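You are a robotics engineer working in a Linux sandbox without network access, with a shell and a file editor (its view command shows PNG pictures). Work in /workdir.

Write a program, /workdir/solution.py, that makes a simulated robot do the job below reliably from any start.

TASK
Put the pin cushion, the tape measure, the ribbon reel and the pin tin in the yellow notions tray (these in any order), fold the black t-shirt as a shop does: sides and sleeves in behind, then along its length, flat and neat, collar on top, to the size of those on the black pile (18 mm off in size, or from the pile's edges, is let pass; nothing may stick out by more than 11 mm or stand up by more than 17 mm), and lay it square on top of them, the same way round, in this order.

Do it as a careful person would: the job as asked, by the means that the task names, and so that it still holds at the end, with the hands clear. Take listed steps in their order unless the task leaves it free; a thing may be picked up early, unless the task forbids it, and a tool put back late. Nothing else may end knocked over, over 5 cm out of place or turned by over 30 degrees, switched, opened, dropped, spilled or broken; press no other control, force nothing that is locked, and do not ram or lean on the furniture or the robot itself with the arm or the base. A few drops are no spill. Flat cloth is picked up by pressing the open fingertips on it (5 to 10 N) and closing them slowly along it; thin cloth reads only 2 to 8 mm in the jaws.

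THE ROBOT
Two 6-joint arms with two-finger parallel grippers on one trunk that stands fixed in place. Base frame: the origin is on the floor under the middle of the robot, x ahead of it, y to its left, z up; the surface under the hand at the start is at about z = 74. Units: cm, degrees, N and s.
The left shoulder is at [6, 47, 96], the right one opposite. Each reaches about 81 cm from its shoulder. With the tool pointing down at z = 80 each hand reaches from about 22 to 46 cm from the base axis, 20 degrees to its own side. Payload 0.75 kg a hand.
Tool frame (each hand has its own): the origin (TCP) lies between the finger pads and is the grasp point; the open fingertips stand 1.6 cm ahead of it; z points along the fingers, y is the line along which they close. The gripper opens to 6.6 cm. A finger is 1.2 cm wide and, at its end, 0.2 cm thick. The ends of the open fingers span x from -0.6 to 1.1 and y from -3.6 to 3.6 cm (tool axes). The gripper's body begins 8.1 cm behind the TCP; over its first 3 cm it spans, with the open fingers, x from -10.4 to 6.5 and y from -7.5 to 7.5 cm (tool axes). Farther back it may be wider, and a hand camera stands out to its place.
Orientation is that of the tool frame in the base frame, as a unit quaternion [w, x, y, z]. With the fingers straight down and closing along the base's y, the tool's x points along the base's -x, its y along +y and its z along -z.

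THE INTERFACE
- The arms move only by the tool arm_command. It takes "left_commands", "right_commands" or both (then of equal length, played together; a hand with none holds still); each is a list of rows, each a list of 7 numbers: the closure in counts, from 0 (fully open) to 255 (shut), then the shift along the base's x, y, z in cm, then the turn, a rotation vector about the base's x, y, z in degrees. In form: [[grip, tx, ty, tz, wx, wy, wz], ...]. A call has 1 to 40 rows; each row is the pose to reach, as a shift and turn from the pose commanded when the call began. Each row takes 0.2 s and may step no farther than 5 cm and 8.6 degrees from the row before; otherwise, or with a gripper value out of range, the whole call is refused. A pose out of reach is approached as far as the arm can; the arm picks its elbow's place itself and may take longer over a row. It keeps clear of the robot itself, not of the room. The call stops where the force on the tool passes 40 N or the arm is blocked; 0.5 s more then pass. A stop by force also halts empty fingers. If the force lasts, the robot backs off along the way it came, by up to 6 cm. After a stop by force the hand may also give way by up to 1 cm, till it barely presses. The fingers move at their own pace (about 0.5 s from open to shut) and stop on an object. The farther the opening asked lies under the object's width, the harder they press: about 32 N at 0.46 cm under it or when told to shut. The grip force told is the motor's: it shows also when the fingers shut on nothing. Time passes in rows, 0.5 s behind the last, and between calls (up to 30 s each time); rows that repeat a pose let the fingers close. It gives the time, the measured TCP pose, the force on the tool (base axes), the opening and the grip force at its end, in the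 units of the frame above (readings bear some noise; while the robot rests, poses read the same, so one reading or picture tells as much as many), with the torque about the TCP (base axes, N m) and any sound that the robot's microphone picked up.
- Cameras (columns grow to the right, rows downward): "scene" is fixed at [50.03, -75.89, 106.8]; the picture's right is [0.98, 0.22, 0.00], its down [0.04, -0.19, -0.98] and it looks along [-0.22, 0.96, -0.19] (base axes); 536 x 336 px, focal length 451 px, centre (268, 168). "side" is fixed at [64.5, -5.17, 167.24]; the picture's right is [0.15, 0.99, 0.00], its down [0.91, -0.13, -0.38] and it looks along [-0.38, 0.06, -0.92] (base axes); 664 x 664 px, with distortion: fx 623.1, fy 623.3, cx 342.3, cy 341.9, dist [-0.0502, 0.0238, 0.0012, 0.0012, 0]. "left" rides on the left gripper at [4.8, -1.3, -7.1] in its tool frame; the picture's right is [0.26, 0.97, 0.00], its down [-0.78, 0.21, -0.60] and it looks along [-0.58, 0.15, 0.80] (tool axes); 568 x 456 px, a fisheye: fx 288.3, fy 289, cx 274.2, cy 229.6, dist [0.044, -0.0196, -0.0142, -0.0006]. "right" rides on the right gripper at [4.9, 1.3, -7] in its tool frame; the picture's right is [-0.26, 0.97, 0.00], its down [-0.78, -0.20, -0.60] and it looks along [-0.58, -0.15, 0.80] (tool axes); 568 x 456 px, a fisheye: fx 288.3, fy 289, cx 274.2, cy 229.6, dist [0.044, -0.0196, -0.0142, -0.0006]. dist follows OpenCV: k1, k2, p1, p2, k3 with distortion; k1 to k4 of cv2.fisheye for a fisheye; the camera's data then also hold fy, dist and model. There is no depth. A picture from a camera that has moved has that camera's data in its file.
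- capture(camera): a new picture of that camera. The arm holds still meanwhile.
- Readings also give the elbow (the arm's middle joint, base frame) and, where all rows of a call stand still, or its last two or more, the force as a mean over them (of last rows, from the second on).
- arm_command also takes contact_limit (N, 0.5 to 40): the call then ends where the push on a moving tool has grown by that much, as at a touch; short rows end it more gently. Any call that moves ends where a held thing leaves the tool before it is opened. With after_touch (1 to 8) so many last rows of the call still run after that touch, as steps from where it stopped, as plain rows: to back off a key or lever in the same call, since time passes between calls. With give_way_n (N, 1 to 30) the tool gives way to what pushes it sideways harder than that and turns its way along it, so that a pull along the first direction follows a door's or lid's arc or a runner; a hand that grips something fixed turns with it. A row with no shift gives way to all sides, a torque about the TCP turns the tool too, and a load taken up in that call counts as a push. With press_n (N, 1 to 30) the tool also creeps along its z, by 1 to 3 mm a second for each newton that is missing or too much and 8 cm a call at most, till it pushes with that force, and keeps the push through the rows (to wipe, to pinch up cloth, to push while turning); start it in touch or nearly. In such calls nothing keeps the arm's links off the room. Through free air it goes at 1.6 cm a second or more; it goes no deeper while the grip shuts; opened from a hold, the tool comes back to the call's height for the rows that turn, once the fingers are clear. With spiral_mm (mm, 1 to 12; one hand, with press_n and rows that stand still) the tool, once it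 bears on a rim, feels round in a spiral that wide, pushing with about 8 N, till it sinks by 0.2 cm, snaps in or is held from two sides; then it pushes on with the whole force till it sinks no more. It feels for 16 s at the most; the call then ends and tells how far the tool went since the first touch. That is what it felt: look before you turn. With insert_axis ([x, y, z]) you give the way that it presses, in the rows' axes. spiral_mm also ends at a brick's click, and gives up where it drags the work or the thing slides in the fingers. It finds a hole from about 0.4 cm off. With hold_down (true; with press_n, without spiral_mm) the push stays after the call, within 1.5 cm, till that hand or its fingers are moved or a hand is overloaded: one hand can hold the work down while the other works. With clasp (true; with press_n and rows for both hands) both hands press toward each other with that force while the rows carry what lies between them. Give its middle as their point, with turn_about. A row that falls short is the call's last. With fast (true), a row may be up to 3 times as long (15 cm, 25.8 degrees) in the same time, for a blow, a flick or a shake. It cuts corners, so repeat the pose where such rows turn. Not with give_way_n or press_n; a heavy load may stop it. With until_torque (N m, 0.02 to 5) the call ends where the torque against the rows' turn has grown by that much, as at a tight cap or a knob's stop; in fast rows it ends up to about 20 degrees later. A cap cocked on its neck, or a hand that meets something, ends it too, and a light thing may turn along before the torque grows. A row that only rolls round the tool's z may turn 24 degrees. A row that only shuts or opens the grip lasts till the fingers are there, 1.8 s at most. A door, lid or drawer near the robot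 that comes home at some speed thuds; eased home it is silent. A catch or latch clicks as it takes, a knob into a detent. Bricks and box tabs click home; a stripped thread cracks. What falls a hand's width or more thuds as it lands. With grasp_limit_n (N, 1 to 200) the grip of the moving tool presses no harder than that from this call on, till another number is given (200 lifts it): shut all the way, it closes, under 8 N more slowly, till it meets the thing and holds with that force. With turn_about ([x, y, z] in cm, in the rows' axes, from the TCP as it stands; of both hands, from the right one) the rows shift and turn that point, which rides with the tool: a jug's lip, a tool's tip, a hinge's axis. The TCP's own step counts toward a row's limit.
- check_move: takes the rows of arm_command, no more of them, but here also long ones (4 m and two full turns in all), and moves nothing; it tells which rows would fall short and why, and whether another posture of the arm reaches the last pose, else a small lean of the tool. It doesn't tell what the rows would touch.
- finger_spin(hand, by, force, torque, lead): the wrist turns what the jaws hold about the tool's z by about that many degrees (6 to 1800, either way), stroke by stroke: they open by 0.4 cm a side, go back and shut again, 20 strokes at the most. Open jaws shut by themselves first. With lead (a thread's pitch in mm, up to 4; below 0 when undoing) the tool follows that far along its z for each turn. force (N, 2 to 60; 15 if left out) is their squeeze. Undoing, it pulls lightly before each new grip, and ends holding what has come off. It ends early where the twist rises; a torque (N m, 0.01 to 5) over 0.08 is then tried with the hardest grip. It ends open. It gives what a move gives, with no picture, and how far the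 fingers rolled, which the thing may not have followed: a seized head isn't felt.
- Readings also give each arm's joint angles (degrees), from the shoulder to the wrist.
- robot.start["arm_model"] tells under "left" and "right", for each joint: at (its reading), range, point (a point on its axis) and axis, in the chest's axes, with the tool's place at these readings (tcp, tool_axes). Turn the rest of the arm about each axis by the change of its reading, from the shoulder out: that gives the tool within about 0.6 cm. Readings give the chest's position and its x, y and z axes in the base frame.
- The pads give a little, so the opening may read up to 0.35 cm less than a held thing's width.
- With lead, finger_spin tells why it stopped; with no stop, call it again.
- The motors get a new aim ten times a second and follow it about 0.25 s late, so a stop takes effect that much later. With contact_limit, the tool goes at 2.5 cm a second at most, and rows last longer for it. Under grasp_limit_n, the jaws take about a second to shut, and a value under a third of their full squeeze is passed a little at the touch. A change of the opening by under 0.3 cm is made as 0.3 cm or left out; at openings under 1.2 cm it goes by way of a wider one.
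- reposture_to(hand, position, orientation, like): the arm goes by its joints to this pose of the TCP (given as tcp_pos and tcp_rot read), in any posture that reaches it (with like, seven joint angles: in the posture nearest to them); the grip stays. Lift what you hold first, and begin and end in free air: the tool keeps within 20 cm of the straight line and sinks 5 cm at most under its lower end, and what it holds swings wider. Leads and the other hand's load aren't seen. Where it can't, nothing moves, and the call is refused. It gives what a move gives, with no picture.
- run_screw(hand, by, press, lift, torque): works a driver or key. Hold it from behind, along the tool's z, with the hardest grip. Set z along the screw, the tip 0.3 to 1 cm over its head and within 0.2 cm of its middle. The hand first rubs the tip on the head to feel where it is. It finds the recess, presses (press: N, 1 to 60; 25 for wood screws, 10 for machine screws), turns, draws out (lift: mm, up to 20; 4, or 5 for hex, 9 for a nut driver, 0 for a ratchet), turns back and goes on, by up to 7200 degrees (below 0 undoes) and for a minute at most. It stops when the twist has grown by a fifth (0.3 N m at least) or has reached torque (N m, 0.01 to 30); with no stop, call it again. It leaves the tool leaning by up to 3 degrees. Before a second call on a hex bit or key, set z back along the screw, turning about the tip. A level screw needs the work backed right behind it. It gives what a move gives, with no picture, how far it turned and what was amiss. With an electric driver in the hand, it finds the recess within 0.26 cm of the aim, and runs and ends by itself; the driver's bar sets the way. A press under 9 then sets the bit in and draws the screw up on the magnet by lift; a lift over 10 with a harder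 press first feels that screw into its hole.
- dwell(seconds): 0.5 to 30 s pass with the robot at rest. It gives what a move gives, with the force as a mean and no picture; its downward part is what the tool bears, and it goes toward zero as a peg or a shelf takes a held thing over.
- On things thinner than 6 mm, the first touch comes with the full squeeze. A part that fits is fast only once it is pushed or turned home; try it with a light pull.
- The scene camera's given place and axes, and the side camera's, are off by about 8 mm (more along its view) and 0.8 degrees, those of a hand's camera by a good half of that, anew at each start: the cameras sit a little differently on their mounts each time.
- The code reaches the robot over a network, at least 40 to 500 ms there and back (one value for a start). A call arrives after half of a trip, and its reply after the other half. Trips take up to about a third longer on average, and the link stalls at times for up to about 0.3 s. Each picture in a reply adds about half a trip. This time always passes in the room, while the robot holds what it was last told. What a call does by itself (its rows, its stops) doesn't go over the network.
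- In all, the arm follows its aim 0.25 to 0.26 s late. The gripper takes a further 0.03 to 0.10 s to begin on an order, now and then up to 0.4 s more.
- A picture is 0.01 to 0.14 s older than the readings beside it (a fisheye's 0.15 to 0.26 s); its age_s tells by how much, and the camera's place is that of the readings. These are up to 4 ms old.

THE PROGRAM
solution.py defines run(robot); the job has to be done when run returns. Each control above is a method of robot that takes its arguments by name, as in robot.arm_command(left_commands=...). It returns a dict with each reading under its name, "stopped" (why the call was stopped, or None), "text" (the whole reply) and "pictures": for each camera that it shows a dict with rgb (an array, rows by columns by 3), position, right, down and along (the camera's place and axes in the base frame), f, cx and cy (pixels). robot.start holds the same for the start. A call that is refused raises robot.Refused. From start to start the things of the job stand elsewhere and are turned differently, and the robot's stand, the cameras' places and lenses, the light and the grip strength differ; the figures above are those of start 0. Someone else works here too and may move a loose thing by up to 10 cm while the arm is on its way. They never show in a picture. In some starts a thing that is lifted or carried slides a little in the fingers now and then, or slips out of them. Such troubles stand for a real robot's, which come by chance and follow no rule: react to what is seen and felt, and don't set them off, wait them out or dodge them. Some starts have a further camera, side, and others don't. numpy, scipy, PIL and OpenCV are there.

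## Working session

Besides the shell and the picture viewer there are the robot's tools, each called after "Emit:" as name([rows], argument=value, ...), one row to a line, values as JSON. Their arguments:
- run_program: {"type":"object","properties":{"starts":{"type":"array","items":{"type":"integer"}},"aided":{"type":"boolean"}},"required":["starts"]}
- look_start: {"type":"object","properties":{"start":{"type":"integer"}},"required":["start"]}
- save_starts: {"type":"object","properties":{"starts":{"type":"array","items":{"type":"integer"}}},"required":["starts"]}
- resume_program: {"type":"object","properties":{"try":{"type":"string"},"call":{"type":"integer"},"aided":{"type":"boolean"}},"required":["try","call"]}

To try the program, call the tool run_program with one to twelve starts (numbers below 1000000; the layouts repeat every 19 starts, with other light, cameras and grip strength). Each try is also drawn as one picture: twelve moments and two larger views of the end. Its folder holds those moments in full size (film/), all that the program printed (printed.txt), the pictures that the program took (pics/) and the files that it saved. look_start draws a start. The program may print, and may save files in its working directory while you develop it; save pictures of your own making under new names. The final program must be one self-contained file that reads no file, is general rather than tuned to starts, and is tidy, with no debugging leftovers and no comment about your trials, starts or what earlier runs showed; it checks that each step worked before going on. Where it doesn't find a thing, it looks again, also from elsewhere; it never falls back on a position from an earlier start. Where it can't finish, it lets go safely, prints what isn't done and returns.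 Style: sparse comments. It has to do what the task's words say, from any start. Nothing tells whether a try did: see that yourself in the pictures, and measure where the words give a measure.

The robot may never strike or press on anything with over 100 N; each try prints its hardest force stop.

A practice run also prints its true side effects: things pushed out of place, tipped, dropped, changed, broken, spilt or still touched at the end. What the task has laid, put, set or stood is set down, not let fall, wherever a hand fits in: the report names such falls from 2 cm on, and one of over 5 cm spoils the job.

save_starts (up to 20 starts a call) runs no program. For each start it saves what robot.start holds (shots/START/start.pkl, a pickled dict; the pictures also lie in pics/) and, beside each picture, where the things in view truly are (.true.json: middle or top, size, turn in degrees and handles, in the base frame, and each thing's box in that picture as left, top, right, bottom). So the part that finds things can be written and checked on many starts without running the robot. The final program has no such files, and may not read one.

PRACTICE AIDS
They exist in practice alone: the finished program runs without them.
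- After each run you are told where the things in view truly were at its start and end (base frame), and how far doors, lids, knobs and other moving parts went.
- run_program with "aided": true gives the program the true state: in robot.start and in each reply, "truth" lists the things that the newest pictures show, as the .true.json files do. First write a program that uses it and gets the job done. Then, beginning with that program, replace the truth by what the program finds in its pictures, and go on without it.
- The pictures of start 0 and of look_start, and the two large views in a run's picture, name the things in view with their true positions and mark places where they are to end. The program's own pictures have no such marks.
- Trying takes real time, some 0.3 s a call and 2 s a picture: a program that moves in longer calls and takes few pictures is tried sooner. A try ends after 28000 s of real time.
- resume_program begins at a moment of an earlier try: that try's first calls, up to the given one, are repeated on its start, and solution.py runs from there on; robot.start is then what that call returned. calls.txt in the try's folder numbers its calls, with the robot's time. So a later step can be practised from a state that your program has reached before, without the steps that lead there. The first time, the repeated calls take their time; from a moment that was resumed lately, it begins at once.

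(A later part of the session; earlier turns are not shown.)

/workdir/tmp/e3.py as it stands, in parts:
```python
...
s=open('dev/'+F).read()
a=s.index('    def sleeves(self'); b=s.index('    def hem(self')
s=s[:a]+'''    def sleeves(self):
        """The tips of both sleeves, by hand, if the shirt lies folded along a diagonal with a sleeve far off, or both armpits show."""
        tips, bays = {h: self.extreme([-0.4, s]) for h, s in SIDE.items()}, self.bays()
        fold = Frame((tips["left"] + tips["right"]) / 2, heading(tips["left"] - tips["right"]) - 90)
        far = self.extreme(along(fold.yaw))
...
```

Emit:
run_program(starts=[5016,5017,5019,5020,5021,5023,5024,5025,5026,5029,5031,5032], aided=false)

```text
start 5016: the program ran to its end; ended at 649 s after 310 calls; force stops 1, the hardest at 40 N; side effects: none; picture: runs/052_start5016/film.png
truly, at the start (base frame, cm): pin cushion middle [36.3, 24.5, 75.6], turned -104.0 degrees; yellow notions tray top [52.1, 22.6, 74.4], turned 93.0 degrees; tape measure middle [40.9, 1.6, 75.0], turned 3.0 degrees; ribbon reel middle [35.2, 12.5, 75.1], turned 147.0 degrees; pin tin middle [33.7, 4.4, 75.0], turned -103.0 degrees; black t-shirt middle [47.1, -18.7, 77.0], its own corners (two of the hem, then the upper outer ends) [[39.0, -18.8, 74.2], [46.7, -21.8, 74.4], [48.2, -27.3, 74.1], [39.4, -11.6, 74.1]], the middle of its top edge [57.3, -18.5, 74.9], 18% lying open; notions tray middle [52.1, 22.6, 75.5], turned -87.0 degrees
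truly, at the end (base frame, cm): pin cushion middle [56.2, 19.6, 76.0], turned -73.0 degrees; yellow notions tray top [52.4, 22.5, 74.4], turned 93.0 degrees; tape measure middle [55.4, 26.6, 75.4], turned 57.0 degrees; ribbon reel middle [49.5, 19.1, 75.5], turned -170.0 degrees; pin tin middle [48.9, 26.0, 75.4], turned -90.0 degrees; black t-shirt middle [42.1, -58.3, 81.5], its own corners (two of the hem, then the upper outer ends) [[50.5, -56.5, 80.4], [41.8, -49.5, 78.6], [39.3, -65.7, 80.3], [41.6, -60.3, 80.3]], the middle of its top edge [54.7, -64.2, 79.8], 29% lying open; notions tray middle [52.4, 22.5, 75.5], turned -87.0 degrees; folded black t-shirt middle [42.5, -60.1, 79.2], turned -106.0 degrees; folded black t-shirt middle [43.2, -60.2, 77.1], turned -106.0 degrees; folded black t-shirt middle [43.5, -59.9, 75.0], turned -107.0 degrees

start 5017: the program ran to its end; ended at 745 s after 359 calls; force stops 0; side effects: none; picture: runs/052_start5017/film.png
truly, at the start (base frame, cm): pin cushion middle [52.1, 26.9, 75.6], turned -74.0 degrees; yellow notions tray top [65.8, 16.6, 74.4], turned 86.0 degrees; tape measure middle [50.6, 7.1, 75.0], turned -40.0 degrees; ribbon reel middle [36.3, 27.1, 75.1], turned -54.0 degrees; pin tin middle [30.4, 12.7, 75.0], turned -86.0 degrees; black t-shirt middle [47.7, -14.0, 77.0], its own corners (two of the hem, then the upper outer ends) [[40.9, -9.6, 74.2], [45.7, -16.4, 74.4], [43.8, -21.7, 74.1], [45.3, -3.8, 74.1]], the middle of its top edge [56.3, -19.5, 74.9], 18% lying open
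truly, at the end (base frame, cm): pin cushion middle [70.0, 12.5, 76.0], turned -63.0 degrees; yellow notions tray top [66.7, 16.2, 74.4], turned 85.0 degrees; tape measure middle [70.4, 19.6, 75.4], turned -8.0 degrees; ribbon reel middle [63.8, 13.0, 75.5], turned -34.0 degrees; pin tin middle [63.7, 19.9, 75.4], turned -8.0 degrees; black t-shirt middle [43.4, -55.2, 81.2], its own corners (two of the hem, then the upper outer ends) [[55.8, -53.4, 81.0], [56.1, -60.9, 80.8], [45.6, -51.1, 81.5], [40.8, -57.7, 80.7]], the middle of its top edge [55.0, -57.0, 80.9], 28% lying open; folded black t-shirt middle [43.4, -55.7, 79.2], turned -99.0 degrees; folded black t-shirt middle [43.8, -56.5, 77.1], turned -100.0 degrees; folded black t-shirt middle [44.1, -56.5, 75.0], turned -100.0 degrees

start 5019: the program ran to its end; ended at 683 s after 313 calls; force stops 1, the hardest at 40 N; side effects: none; picture: runs/052_start5019/film.png
truly, at the start (base frame, cm): pin cushion middle [46.9, 21.3, 75.6], turned -169.0 degrees; yellow notions tray top [61.5, 12.9, 74.4], turned 94.0 degrees; tape measure middle [45.1, 9.0, 75.0], turned -31.0 degrees; ribbon reel middle [34.4, 23.9, 75.1], turned 32.0 degrees; pin tin middle [31.6, 6.3, 75.0], turned -83.0 degrees; black t-shirt middle [50.1, -26.9, 77.0], its own corners (two of the hem, then the upper outer ends) [[42.4, -24.8, 74.2], [49.0, -29.8, 74.4], [48.9, -35.5, 74.1], [44.6, -18.0, 74.1]], the middle of its top edge [60.0, -29.5, 74.9], 18% lying open; notions tray middle [61.5, 12.9, 75.5], turned -86.0 degrees
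truly, at the end (base frame, cm): pin cushion middle [66.3, 10.3, 76.0], turned -144.0 degrees; yellow notions tray top [62.0, 12.7, 74.4], turned 95.0 degrees; tape measure middle [65.2, 17.0, 75.4], turned 12.0 degrees; ribbon reel middle [59.6, 9.5, 75.5], turned 64.0 degrees; pin tin middle [59.1, 16.5, 75.4], turned -1.0 degrees; black t-shirt middle [38.9, -69.0, 81.2], its own corners (two of the hem, then the upper outer ends) [[50.2, -68.0, 81.1], [50.9, -75.4, 81.6], [39.9, -64.4, 81.5], [38.0, -72.3, 80.7]], the middle of its top edge [50.3, -72.0, 80.9], 28% lying open

start 5020: the program ran to its end; ended at 661 s after 317 calls; force stops 2, the hardest at 40 N; side effects: none; picture: runs/052_start5020/film.png
truly, at the start (base frame, cm): pin cushion middle [43.3, 22.3, 75.6], turned -124.0 degrees; yellow notions tray top [62.5, 7.5, 74.4], turned 89.0 degrees; tape measure middle [36.3, 7.7, 75.0], turned -33.0 degrees; ribbon reel middle [34.8, 20.1, 75.1], turned -114.0 degrees; pin tin middle [47.8, 2.2, 75.0], turned -110.0 degrees; black t-shirt middle [52.1, -31.8, 77.0], its own corners (two of the hem, then the upper outer ends) [[44.0, -32.1, 74.2], [51.8, -34.9, 74.4], [53.3, -40.4, 74.1], [44.2, -24.8, 74.1]], the middle of its top edge [62.3, -31.4, 74.9], 18% lying open; notions tray middle [62.5, 7.5, 75.5], turned -91.0 degrees
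truly, at the end (base frame, cm): pin cushion middle [65.9, 3.8, 76.0], turned -100.0 degrees; yellow notions tray top [62.6, 7.2, 74.4], turned 89.0 degrees; tape measure middle [66.4, 10.4, 75.4], turned 15.0 degrees; ribbon reel middle [59.5, 4.0, 75.5], turned -82.0 degrees; pin tin middle [59.7, 10.7, 75.4], turned -95.0 degrees; black t-shirt middle [52.4, -57.3, 81.4], its own corners (two of the hem, then the upper outer ends) [[63.7, -57.0, 81.1], [60.7, -64.0, 81.2], [52.3, -59.8, 82.2], [54.7, -59.3, 80.7]], the middle of its top edge [64.7, -61.2, 80.4], 27% lying open; folded black t-shirt middle [54.6, -57.4, 79.2], turned -103.0 degrees; folded black t-shirt middle [54.4, -58.1, 77.1], turned -102.0 degrees; folded black t-shirt middle [54.1, -58.1, 75.0], turned -101.0 degrees

start 5021: the program ran to its end; ended at 668 s after 320 calls; force stops 1, the hardest at 40 N; side effects: none; picture: runs/052_start5021/film.png
truly, at the start (base frame, cm): pin cushion middle [45.0, 22.1, 75.6], turned -80.0 degrees; yellow notions tray top [63.4, 12.6, 74.4], turned 55.0 degrees; tape measure middle [39.1, 6.8, 75.0], turned -4.0 degrees; ribbon reel middle [46.8, 8.5, 75.1], turned -94.0 degrees; pin tin middle [33.8, 14.9, 75.0], turned -98.0 degrees; black t-shirt middle [63.2, -24.0, 77.0], its own corners (two of the hem, then the upper outer ends) [[55.1, -24.2, 74.2], [62.9, -27.1, 74.4], [64.4, -32.6, 74.1], [55.4, -17.0, 74.1]], the middle of its top edge [73.4, -23.6, 74.9], 18% lying open
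truly, at the end (base frame, cm): pin cushion middle [64.7, 7.6, 76.0], turned -91.0 degrees; yellow notions tray top [63.7, 12.4, 74.4], turned 55.0 degrees; tape measure middle [68.5, 13.6, 75.4], turned -4.0 degrees; ribbon reel middle [59.9, 11.0, 75.5], turned -93.0 degrees; pin tin middle [63.2, 16.7, 75.4], turned -129.0 degrees; black t-shirt middle [60.2, -60.4, 81.2], its own corners (two of the hem, then the upper outer ends) [[70.3, -60.8, 80.9], [71.1, -68.3, 81.1], [59.3, -59.7, 81.4], [59.7, -61.5, 82.1]], the middle of its top edge [72.5, -64.8, 80.6], 28% lying open

start 5023: the program ran to its end; ended at 641 s after 308 calls; force stops 0; side effects: none; picture: runs/052_start5023/film.png
truly, at the start (base frame, cm): pin cushion middle [45.4, 26.9, 75.6], turned -177.0 degrees; yellow notions tray top [67.0, 14.4, 74.4], turned 71.0 degrees; tape measure middle [49.1, 7.7, 75.0], turned 13.0 degrees; ribbon reel middle [35.8, 12.6, 75.1], turned -58.0 degrees; pin tin middle [41.7, 3.8, 75.0], turned -87.0 degrees; black t-shirt middle [52.3, -29.4, 77.0], its own corners (two of the hem, then the upper outer ends) [[45.8, -24.6, 74.2], [50.1, -31.6, 74.4], [47.9, -36.9, 74.1], [50.5, -19.0, 74.1]], the middle of its top edge [60.5, -35.4, 74.9], 18% lying open
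truly, at the end (base frame, cm): pin cushion middle [69.5, 10.4, 76.0], turned -179.0 degrees; yellow notions tray top [67.4, 14.3, 74.4], turned 71.0 degrees; tape measure middle [71.1, 16.9, 75.4], turned 34.0 degrees; ribbon reel middle [63.7, 12.0, 75.5], turned -39.0 degrees; pin tin middle [65.9, 18.3, 75.4], turned -20.0 degrees; black t-shirt middle [54.2, -72.6, 81.4], its own corners (two of the hem, then the upper outer ends) [[63.5, -68.2, 80.8], [64.5, -81.2, 80.6], [54.9, -72.6, 82.0], [56.9, -73.5, 81.6]], the middle of its top edge [67.3, -73.4, 80.2], 28% lying open

start 5024: the program ran to its end; ended at 1350 s after 602 calls; force stops 2, the hardest at 40 N; side effects: none; picture: runs/052_start5024/film.png
truly, at the start (base frame, cm): pin cushion middle [44.6, 26.8, 75.6], turned -107.0 degrees; yellow notions tray top [62.7, 12.9, 74.4], turned 95.0 degrees; tape measure middle [45.6, 9.7, 75.0], turned -17.0 degrees; ribbon reel middle [42.0, 18.3, 75.1], turned 62.0 degrees; pin tin middle [42.6, 0.4, 75.0], turned -133.0 degrees; black t-shirt middle [57.2, -29.6, 77.0], its own corners (two of the hem, then the upper outer ends) [[49.5, -27.4, 74.2], [56.0, -32.5, 74.4], [55.8, -38.2, 74.1], [52.0, -20.5, 74.1]], the middle of its top edge [67.1, -32.4, 74.9], 18% lying open
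truly, at the end (base frame, cm): pin cushion middle [67.2, 10.0, 76.0], turned -84.0 degrees; yellow notions tray top [63.4, 12.5, 74.4], turned 94.0 degrees; tape measure middle [66.6, 16.7, 75.4], turned 27.0 degrees; ribbon reel middle [60.6, 9.4, 75.5], turned 96.0 degrees; pin tin middle [59.8, 16.3, 75.4], turned -88.0 degrees; black t-shirt middle [56.1, -58.6, 81.5], its own corners (two of the hem, then the upper outer ends) [[69.1, -63.4, 81.4], [68.1, -68.5, 81.2], [51.1, -59.5, 82.7], [55.2, -60.7, 81.6]], the middle of its top edge [60.0, -62.7, 81.3], 27% lying open
Beginning anew: the shirt does not lie neatly on the pile
Not done: folding the shirt and laying it on the pile (the shirt does not lie neatly on the pile)

start 5025: the program ran to its end; ended at 656 s after 311 calls; force stops 1, the hardest at 40 N; side effects: none; picture: runs/052_start5025/film.png
truly, at the start (base frame, cm): pin cushion middle [41.3, 40.4, 75.6], turned -104.0 degrees; yellow notions tray top [55.1, 25.2, 74.4], turned 81.0 degrees; tape measure middle [31.7, 29.1, 75.0], turned 3.0 degrees; ribbon reel middle [33.3, 37.9, 75.1], turned -85.0 degrees; pin tin middle [30.8, 16.8, 75.0], turned -103.0 degrees; black t-shirt middle [55.9, -15.3, 77.0], its own corners (two of the hem, then the upper outer ends) [[47.9, -16.1, 74.2], [55.8, -18.4, 74.4], [57.8, -23.7, 74.1], [47.6, -8.9, 74.1]], the middle of its top edge [66.0, -14.1, 74.9], 18% lying open; notions tray middle [55.1, 25.2, 75.5], turned -99.0 degrees
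truly, at the end (base frame, cm): pin cushion middle [58.7, 21.4, 76.0], turned -83.0 degrees; yellow notions tray top [55.3, 25.1, 74.4], turned 81.0 degrees; tape measure middle [59.4, 28.0, 75.4], turned 64.0 degrees; ribbon reel middle [52.4, 22.0, 75.5], turned -83.0 degrees; pin tin middle [53.0, 28.9, 75.4], turned -103.0 degrees; black t-shirt middle [57.7, -41.8, 81.3], its own corners (two of the hem, then the upper outer ends) [[69.0, -44.0, 81.1], [66.4, -52.0, 80.0], [61.9, -38.2, 81.7], [56.0, -41.5, 80.9]], the middle of its top edge [68.0, -47.4, 80.5], 27% lying open; folded black t-shirt middle [57.6, -41.4, 79.2], turned -116.0 degrees; notions tray middle [55.3, 25.1, 75.5], turned -99.0 degrees; folded black t-shirt middle [57.7, -41.5, 77.1], turned -114.0 degrees; folded black t-shirt middle [58.1, -40.5, 75.0], turned -113.0 degrees

start 5026: the program ran to its end; ended at 698 s after 300 calls; force stops 1, the hardest at 40 N; side effects: none; picture: runs/052_start5026/film.png
truly, at the start (base frame, cm): pin cushion middle [48.7, 24.2, 75.6], turned -123.0 degrees; yellow notions tray top [66.9, 18.6, 74.4], turned 56.0 degrees; tape measure middle [43.9, 3.9, 75.0], turned -24.0 degrees; ribbon reel middle [36.3, 14.5, 75.1], turned -65.0 degrees; pin tin middle [34.8, 5.1, 75.0], turned -149.0 degrees; black t-shirt middle [51.4, -23.0, 77.0], its own corners (two of the hem, then the upper outer ends) [[43.7, -20.8, 74.2], [50.2, -25.9, 74.4], [50.1, -31.6, 74.1], [46.1, -14.0, 74.1]], the middle of its top edge [61.3, -25.7, 74.9], 18% lying open
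truly, at the end (base frame, cm): pin cushion middle [68.3, 13.3, 76.0], turned -140.0 degrees; yellow notions tray top [67.0, 18.2, 74.4], turned 55.0 degrees; tape measure middle [72.3, 19.1, 75.4], turned -12.0 degrees; ribbon reel middle [62.8, 17.3, 75.5], turned -63.0 degrees; pin tin middle [66.5, 23.0, 75.4], turned -128.0 degrees; black t-shirt middle [56.0, -60.4, 81.2], its own corners (two of the hem, then the upper outer ends) [[66.1, -55.4, 81.3], [68.1, -61.3, 81.2], [56.3, -57.9, 81.5], [57.5, -66.4, 81.2]], the middle of its top edge [67.9, -57.9, 80.6], 27% lying open

start 5029: the program ran to its end; ended at 631 s after 285 calls; force stops 1, the hardest at 40 N; side effects: none; picture: runs/052_start5029/film.png
truly, at the start (base frame, cm): pin cushion middle [40.3, 33.8, 75.6], turned -57.0 degrees; yellow notions tray top [58.3, 31.2, 74.4], turned 60.0 degrees; tape measure middle [31.0, 11.4, 75.0], turned 10.0 degrees; ribbon reel middle [38.6, 25.3, 75.1], turned -100.0 degrees; pin tin middle [31.3, 23.6, 75.0], turned -66.0 degrees; black t-shirt middle [58.3, -16.3, 77.0], its own corners (two of the hem, then the upper outer ends) [[51.2, -12.6, 74.2], [56.6, -18.9, 74.4], [55.3, -24.4, 74.1], [54.8, -6.4, 74.1]], the middle of its top edge [67.5, -20.8, 74.9], 18% lying open; notions tray middle [58.3, 31.2, 75.5], turned -120.0 degrees
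truly, at the end (base frame, cm): pin cushion middle [60.4, 26.4, 76.0], turned -76.0 degrees; yellow notions tray top [58.6, 31.2, 74.4], turned 61.0 degrees; tape measure middle [63.6, 32.8, 75.4], turned 32.0 degrees; ribbon reel middle [54.3, 29.7, 75.5], turned -107.0 degrees; pin tin middle [57.8, 35.7, 75.4], turned -33.0 degrees; black t-shirt middle [46.8, -55.5, 81.3], its own corners (two of the hem, then the upper outer ends) [[57.9, -50.5, 81.1], [59.0, -59.3, 81.0], [45.9, -52.7, 81.1], [46.8, -57.7, 80.7]], the middle of its top edge [58.4, -55.4, 81.2], 28% lying open; folded black t-shirt middle [47.4, -55.5, 79.2], turned -87.0 degrees; folded black t-shirt middle [48.0, -55.0, 77.1], turned -87.0 degrees; notions tray middle [58.6, 31.2, 75.5], turned -119.0 degrees; folded black t-shirt middle [48.1, -55.1, 75.0], turned -88.0 degrees

start 5031: the program ran to its end; ended at 660 s after 298 calls; force stops 0; side effects: none; picture: runs/052_start5031/film.png
truly, at the start (base frame, cm): pin cushion middle [33.7, 22.6, 75.6], turned -94.0 degrees; yellow notions tray top [61.4, 16.3, 74.4], turned 113.0 degrees; tape measure middle [41.5, 24.4, 75.0], turned -9.0 degrees; ribbon reel middle [45.2, 38.1, 75.1], turned -70.0 degrees; pin tin middle [36.1, 15.5, 75.0], turned 12.0 degrees; black t-shirt middle [54.7, -13.5, 77.0], its own corners (two of the hem, then the upper outer ends) [[47.1, -11.1, 74.2], [53.5, -16.3, 74.4], [53.1, -22.0, 74.1], [49.6, -4.3, 74.1]], the middle of its top edge [64.5, -16.4, 74.9], 18% lying open; notions tray middle [61.4, 16.3, 75.5], turned -67.0 degrees
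truly, at the end (base frame, cm): pin cushion middle [67.2, 15.0, 76.0], turned -39.0 degrees; yellow notions tray top [62.5, 16.3, 74.4], turned 113.0 degrees; tape measure middle [64.1, 21.4, 75.4], turned 44.0 degrees; ribbon reel middle [61.1, 12.2, 75.5], turned -44.0 degrees; pin tin middle [58.3, 18.5, 75.4], turned 110.0 degrees; black t-shirt middle [57.0, -55.0, 81.3], its own corners (two of the hem, then the upper outer ends) [[68.7, -53.5, 81.0], [66.4, -63.0, 81.3], [54.3, -55.7, 81.8], [57.5, -51.4, 81.4]], the middle of its top edge [68.9, -59.5, 80.8], 30% lying open; folded black t-shirt middle [58.1, -55.7, 79.2], turned -105.0 degrees; folded black t-shirt middle [58.2, -55.6, 77.1], turned -106.0 degrees

start 5032: the program ran to its end; ended at 1152 s after 503 calls; force stops 0; side effects: none; picture: runs/052_start5032/film.png
truly, at the start (base frame, cm): pin cushion middle [50.9, 27.4, 75.6], turned -80.0 degrees; yellow notions tray top [68.5, 17.7, 74.4], turned 123.0 degrees; tape measure middle [45.3, 17.7, 75.0], turned -6.0 degrees; ribbon reel middle [40.3, 31.6, 75.1], turned -85.0 degrees; pin tin middle [47.5, 10.4, 75.0], turned -79.0 degrees; black t-shirt middle [57.8, -22.8, 77.0], its own corners (two of the hem, then the upper outer ends) [[50.5, -19.6, 74.2], [56.3, -25.5, 74.4], [55.3, -31.1, 74.1], [53.7, -13.2, 74.1]], the middle of its top edge [67.3, -26.8, 74.9], 18% lying open
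truly, at the end (base frame, cm): pin cushion middle [74.0, 16.9, 76.0], turned -32.0 degrees; yellow notions tray top [69.8, 17.7, 74.4], turned 124.0 degrees; tape measure middle [70.1, 22.6, 75.4], turned 60.0 degrees; ribbon reel middle [68.9, 13.2, 75.5], turned -39.0 degrees; pin tin middle [64.7, 18.7, 75.4], turned 29.0 degrees; black t-shirt middle [45.6, -0.5, 75.0], its own corners (two of the hem, then the upper outer ends) [[64.2, 10.5, 75.3], [63.8, -17.2, 74.2], [39.0, -23.5, 74.1], [39.9, 24.6, 75.7]], the middle of its top edge [46.4, -0.2, 75.1], 57% lying open; folded black t-shirt middle [61.1, -53.8, 79.2], turned -114.0 degrees
Beginning anew: the sides are not folded in straight
Beginning anew: the shirt slipped from the fingers
Not done: folding the shirt and laying it on the pile (the shirt could not be folded neatly)
```

```bash
cd /workdir; cmp solution.py tmp/final_052.py && echo same; ls runs | tail -13; python -c "
from PIL import Image, ImageDraw
import glob
W=Image.new('RGB',(6*300,2*280))
for i,d in enumerate(sorted(glob.glob('runs/052_*'))):
    f=sorted(glob.glob(d+'/pics/*_right.png'),key=lambda f:int(f.split('/')[-1].split('_')[0]))[-1]
    m=Image.open(f).convert('RGB').crop((130,0,430,280)); ImageDraw.Draw(m).text((2,2),d[-4:]+' '+f[-13:-10],fill='yellow'); W.paste(m,(300*(i%6),280*(i//6)))
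W.save('tmp/a.png')"; cat tmp/end.py; cat tmp/top.py
```

```text
same
051_start4044
052_start5016
052_start5017
052_start5019
052_start5020
052_start5021
052_start5023
052_start5024
052_start5025
052_start5026
052_start5029
052_start5031
052_start5032
"""end.py RUN: final right picture rectified in the pile's last measured frame + scene crop"""
exec(open('tmp/ld.py').read())
import re,json
from PIL import Image
tiles=[]
for d in sum([sorted(glob.glob('runs/'+a+'*')) for a in sys.argv[1:]],[]):
    t=open(d+'/log.txt').read()
    if 'ONPILE' not in t: continue
    P=pics(d); n=max(k for k in P if P[k].hand=='right'); p=P[n]
    v=np.array(eval(re.findall(r'PILE (\[.*?\])',t)[-1])); home=re.findall(r'\] PILE (\[.*?\])',t)[0]; c,yaw=v[:2],v[2]; S=14
    print(d[5:],'end',v,'home',home)
    g=np.stack(np.meshgrid(np.arange(16,-16,-1/S),np.arange(15,-15,-1/S),indexing='ij'),-1)
    uv=p.pixels(np.dstack([c+turned(g,yaw),np.full(g.shape[:2],81.3)])).astype(np.float32)
    im=cv2.remap(p.rgb,uv,None,cv2.INTER_CUBIC).astype(float); m=np.median(im[100:-100,80:-80]); im=np.clip(110*(im/m)**1.2,0,255).astype(np.uint8).copy()
    px=lambda q:(int((15-q[1])*S),int((16-q[0])*S))
    cv2.rectangle(im,px((11.6,10.2)),px((-11.6,-10.2)),(0,255,0),1); cv2.rectangle(im,px((13.4,12)),px((-13.4,-12)),(255,0,0),1)
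    cv2.putText(im,d[5:],(3,14),0,0.5,(0,0,255),1)
    sc=sorted(glob.glob(d+'/pics/*_scene.png'))[-1]
    j=json.load(open(sc[:-4]+'.json')); j=j.get('camera',j); q=np.array([j['right'],j['down'],j['along']])@(np.r_[c,80]-j['position']); low=np.zeros((280,im.shape[1],3),np.uint8)
    if q[2]>10:
        u,v=j['f']*q[:2]/q[2]+[j['cx'],j['cy']]; w=17*j['f']/q[2]
        low=np.array(Image.open(sc).convert('RGB').crop((u-w,v-w*2/3,u+w,v+w*2/3)).resize(low.shape[1::-1],Image.BICUBIC)); low=(255*(low/255.)**0.6).astype(np.uint8)
    tiles.append(np.vstack([im,low]))
n=min(5,len(tiles)); tiles+=[0*tiles[0]]*(-len(tiles)%n)
Image.fromarray(np.vstack([np.hstack(tiles[i:i+n]) for i in range(0,len(tiles),n)])).save('tmp/a.png')
"""top.py RUN... : right-hand picture before each ONPILE, rectified in the top slab's frame, with truth; below it the scene view"""
import sys,pickle,glob,json,re,numpy as np
exec("".join(open("dev/"+f).read() for f in ["a_motion.py","b_vision.py"]))
from PIL import Image
def recs(f):
    out=[]
    with open(f,'rb') as fh:
        while True:
            try: out.append(pickle.load(fh))
            except EOFError: return out
def nums(d,cam): return sorted(glob.glob(d+'/pics/*_%s.png'%cam),key=lambda f:int(f.split('/')[-1].split('_')[0]))
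tiles=[]
for d in sum([sorted(glob.glob('runs/'+a+'*')) for a in sys.argv[1:]],[]):
    shots=recs(d+'/shots.pkl'); e,cl=recs(d+'/calib.pkl')[-1]
    L=open(d+'/log.txt').read().split('\n')
    sh=[s for s in shots if s[1]=='right']; F=dict((s[0],(s,f)) for s,f in zip(sh[::-1],nums(d,'right')[::-1]))
    for i,l in enumerate(L):
        if 'ONPILE' not in l: continue
        n=int(re.search(r'#(\d+) pic right',[x for x in L[:i] if 'pic right' in x][-1])[1]); s,f=F[n]
        t=s[4] or []; sl=sorted([x for x in t if 'folded' in x['name']],key=lambda x:x['centre'][2]); sh_=[x for x in t if x['name']=='black t-shirt']
        if not sl or sl[-1]['centre'][2]<78.5:
            for s2 in shots[::-1]:
                sl=[x for x in s2[4] or [] if 'folded' in x['name'] and x['centre'][2]>78.5]
                if sl and s2[0]<n: break
        if sl: yaw=sl[-1]['yaw']+90; c=np.array(sl[-1]['centre'][:2])
        else:
            v=eval(re.search(r'TOP (\[.*?\])',[x for x in L[:i] if ' TOP ' in x][-1])[1]); c,yaw=np.array(v[:2]),v[2]
        p=Picture({**s[2],'rgb':np.array(Image.open(f).convert('RGB'))},s[1],*s[3]); p.correct(e[s[1]]); S=14
        g=np.stack(np.meshgrid(np.arange(16,-16,-1/S),np.arange(15,-15,-1/S),indexing='ij'),-1)
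        uv=p.pixels(np.dstack([c+turned(g,yaw),np.full(g.shape[:2],81.3)])).astype(np.float32)
        im=cv2.remap(p.rgb,uv,None,cv2.INTER_CUBIC).astype(float); m=np.median(im[100:-100,80:-80]); im=np.clip(110*(im/m)**1.2,0,255).astype(np.uint8).copy()
        px=lambda q:(int((15-q[1])*S),int((16-q[0])*S))
        cv2.rectangle(im,px((11.6,10.2)),px((-11.6,-10.2)),(0,255,0),1); cv2.rectangle(im,px((13.4,12)),px((-13.4,-12)),(255,0,0),1)
        loc=lambda q:turned(np.array(q[:2])-c,-yaw); top=0
        if sh_:
            h=sh_[0]; top=h['top_z']
            for q in h['corners']: cv2.circle(im,px(loc(q)),3,(255,255,0),-1)
            for q in h['own_corners']: cv2.circle(im,px(loc(q)),3,(0,255,255),-1)
            cv2.circle(im,px(loc(h['neck'])),3,(255,0,255),-1)
            print(d[9:],s[0],'corners',[loc(q).round(1).tolist() for q in h['corners']],'hem',[loc(q).round(1).tolist() for q in h['own_corners'][:2]],'neck',loc(h['neck']).round(1),'mean',loc(h['centre']).round(1),'top',top)
        cv2.putText(im,'%s top %.1f'%(d[5:],top),(3,14),0,0.5,(0,0,255),1)
        k=int(f.split('/')[-1].split('_')[0]); sc=[x for x in nums(d,'scene') if int(x.split('/')[-1].split('_')[0])>k]
        low=np.zeros((280,im.shape[1],3),np.uint8)
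        if sc:
            j=json.load(open(sc[0][:-4]+'.json')); j=j.get('camera',j); q=np.array([j['right'],j['down'],j['along']])@(np.r_[c,80]-j['position']); u,v=j['f']*q[:2]/q[2]+[j['cx'],j['cy']]; w=17*j['f']/q[2]
            low=np.array(Image.open(sc[0]).convert('RGB').crop((u-w,v-w*2/3,u+w,v+w*2/3)).resize(low.shape[1::-1],Image.BICUBIC)); low=(255*(low/255.)**0.6).astype(np.uint8)
        tiles.append(np.vstack([im,low]))
n=min(int(__import__('os').environ.get('C',4)),len(tiles)); tiles+=[0*tiles[0]]*(-len(tiles)%n)
Image.fromarray(np.vstack([np.hstack(tiles[i:i+n]) for i in range(0,len(tiles),n)])).save('tmp/a.png')
```

View /workdir/tmp/a.png

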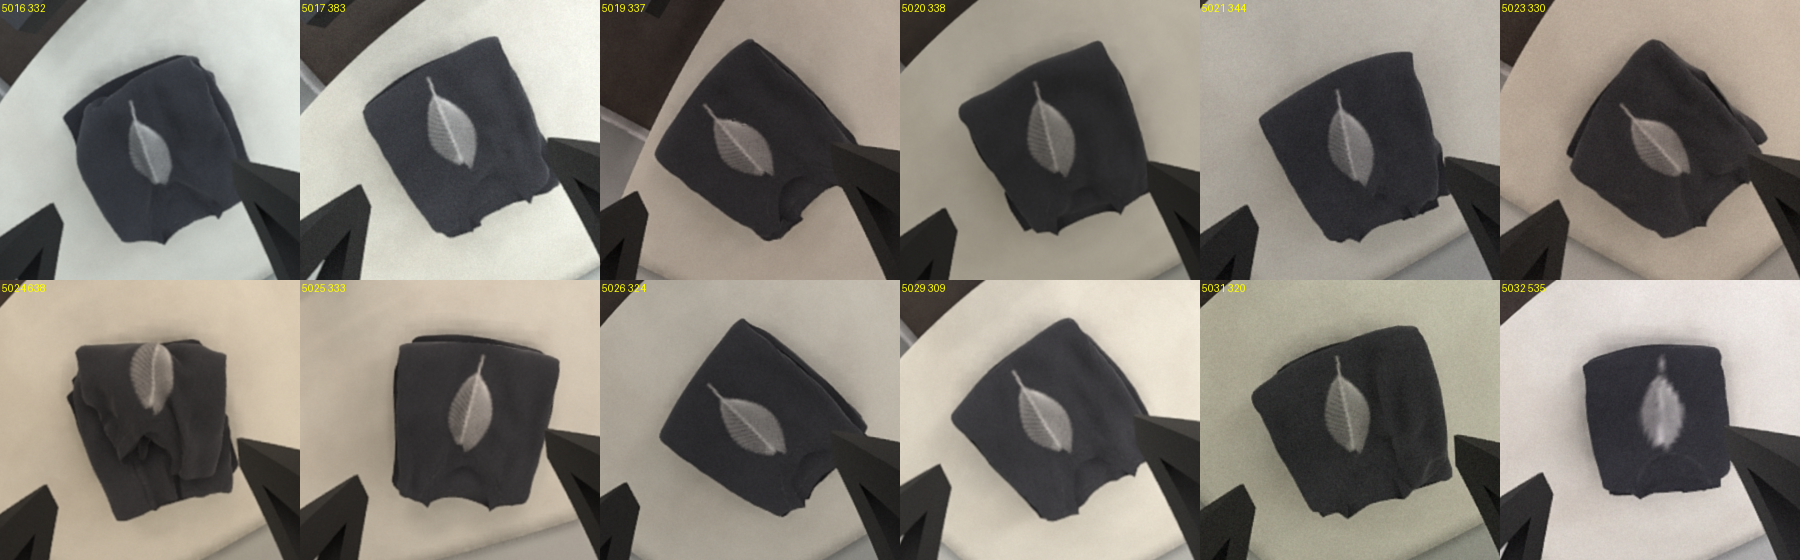

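```bash
cd /workdir; for d in runs/052_*; do echo "$d $(stat -c %y $d/calls.txt | cut -c12-19) first-pic $(stat -c %y $(ls $d/pics/*.png | head -1) | cut -c12-19) $(tail -1 $d/calls.txt)"; done; for d in runs/051_*; do echo -n "$(stat -c %y $d/calls.txt | cut -c12-19) "; done; echo
cat > tmp/sheet.py <<'E'
import sys,glob,json,numpy as np
from PIL import Image, ImageDraw
d=sys.argv[1]; a,b=int(sys.argv[2]),int(sys.argv[3]); cam=sys.argv[4] if len(sys.argv)>4 else 'right'
num=lambda f:int(f.split('/')[-1].split('_')[0])
fs=[f for f in sorted(glob.glob('runs/%s/pics/*_%s.png'%(d,cam)),key=num) if a<=num(f)<=b]
C=8; w,h=240,193
W=Image.new('RGB',(C*w,h*(-(-len(fs)//C))))
for i,f in enumerate(fs):
    m=Image.open(f).convert('RGB').resize((w,h)); m=Image.fromarray((255*(np.array(m)/255.)**0.65).astype(np.uint8)); ImageDraw.Draw(m).text((2,2),str(num(f)),fill='red'); W.paste(m,(w*(i%C),h*(i//C)))
W.save(sys.argv[5] if len(sys.argv)>5 else 'tmp/a.png'); print(len(fs))
E
python tmp/sheet.py 052_start5024 100 700 right tmp/a.png; python tmp/sheet.py 052_start5032 100 700 right tmp/b.png
```

```text
runs/052_start5016 00:00:00 first-pic 00:00:00 310 648.7 s arm_command
runs/052_start5017 00:00:00 first-pic 00:00:00 359 744.8 s arm_command
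runs/052_start5019 00:00:00 first-pic 00:00:00 313 682.7 s arm_command
runs/052_start5020 00:00:00 first-pic 00:00:00 317 660.9 s arm_command
runs/052_start5021 00:00:00 first-pic 00:00:00 320 667.8 s arm_command
runs/052_start5023 00:00:00 first-pic 00:00:00 308 641.0 s arm_command
runs/052_start5024 00:00:00 first-pic 00:00:00 602 1350.1 s arm_command
runs/052_start5025 00:00:00 first-pic 00:00:00 311 656.0 s arm_command
runs/052_start5026 00:00:00 first-pic 00:00:00 300 698.1 s arm_command
runs/052_start5029 00:00:00 first-pic 00:00:00 285 630.7 s arm_command
runs/052_start5031 00:00:00 first-pic 00:00:00 298 659.6 s arm_command
runs/052_start5032 00:00:00 first-pic 00:00:00 503 1151.7 s arm_command
00:00:00 00:00:00 00:00:00 00:00:00 00:00:00 00:00:00 00:00:00 00:00:00 00:00:00 00:00:00 00:00:00 00:00:00 
73
58
```

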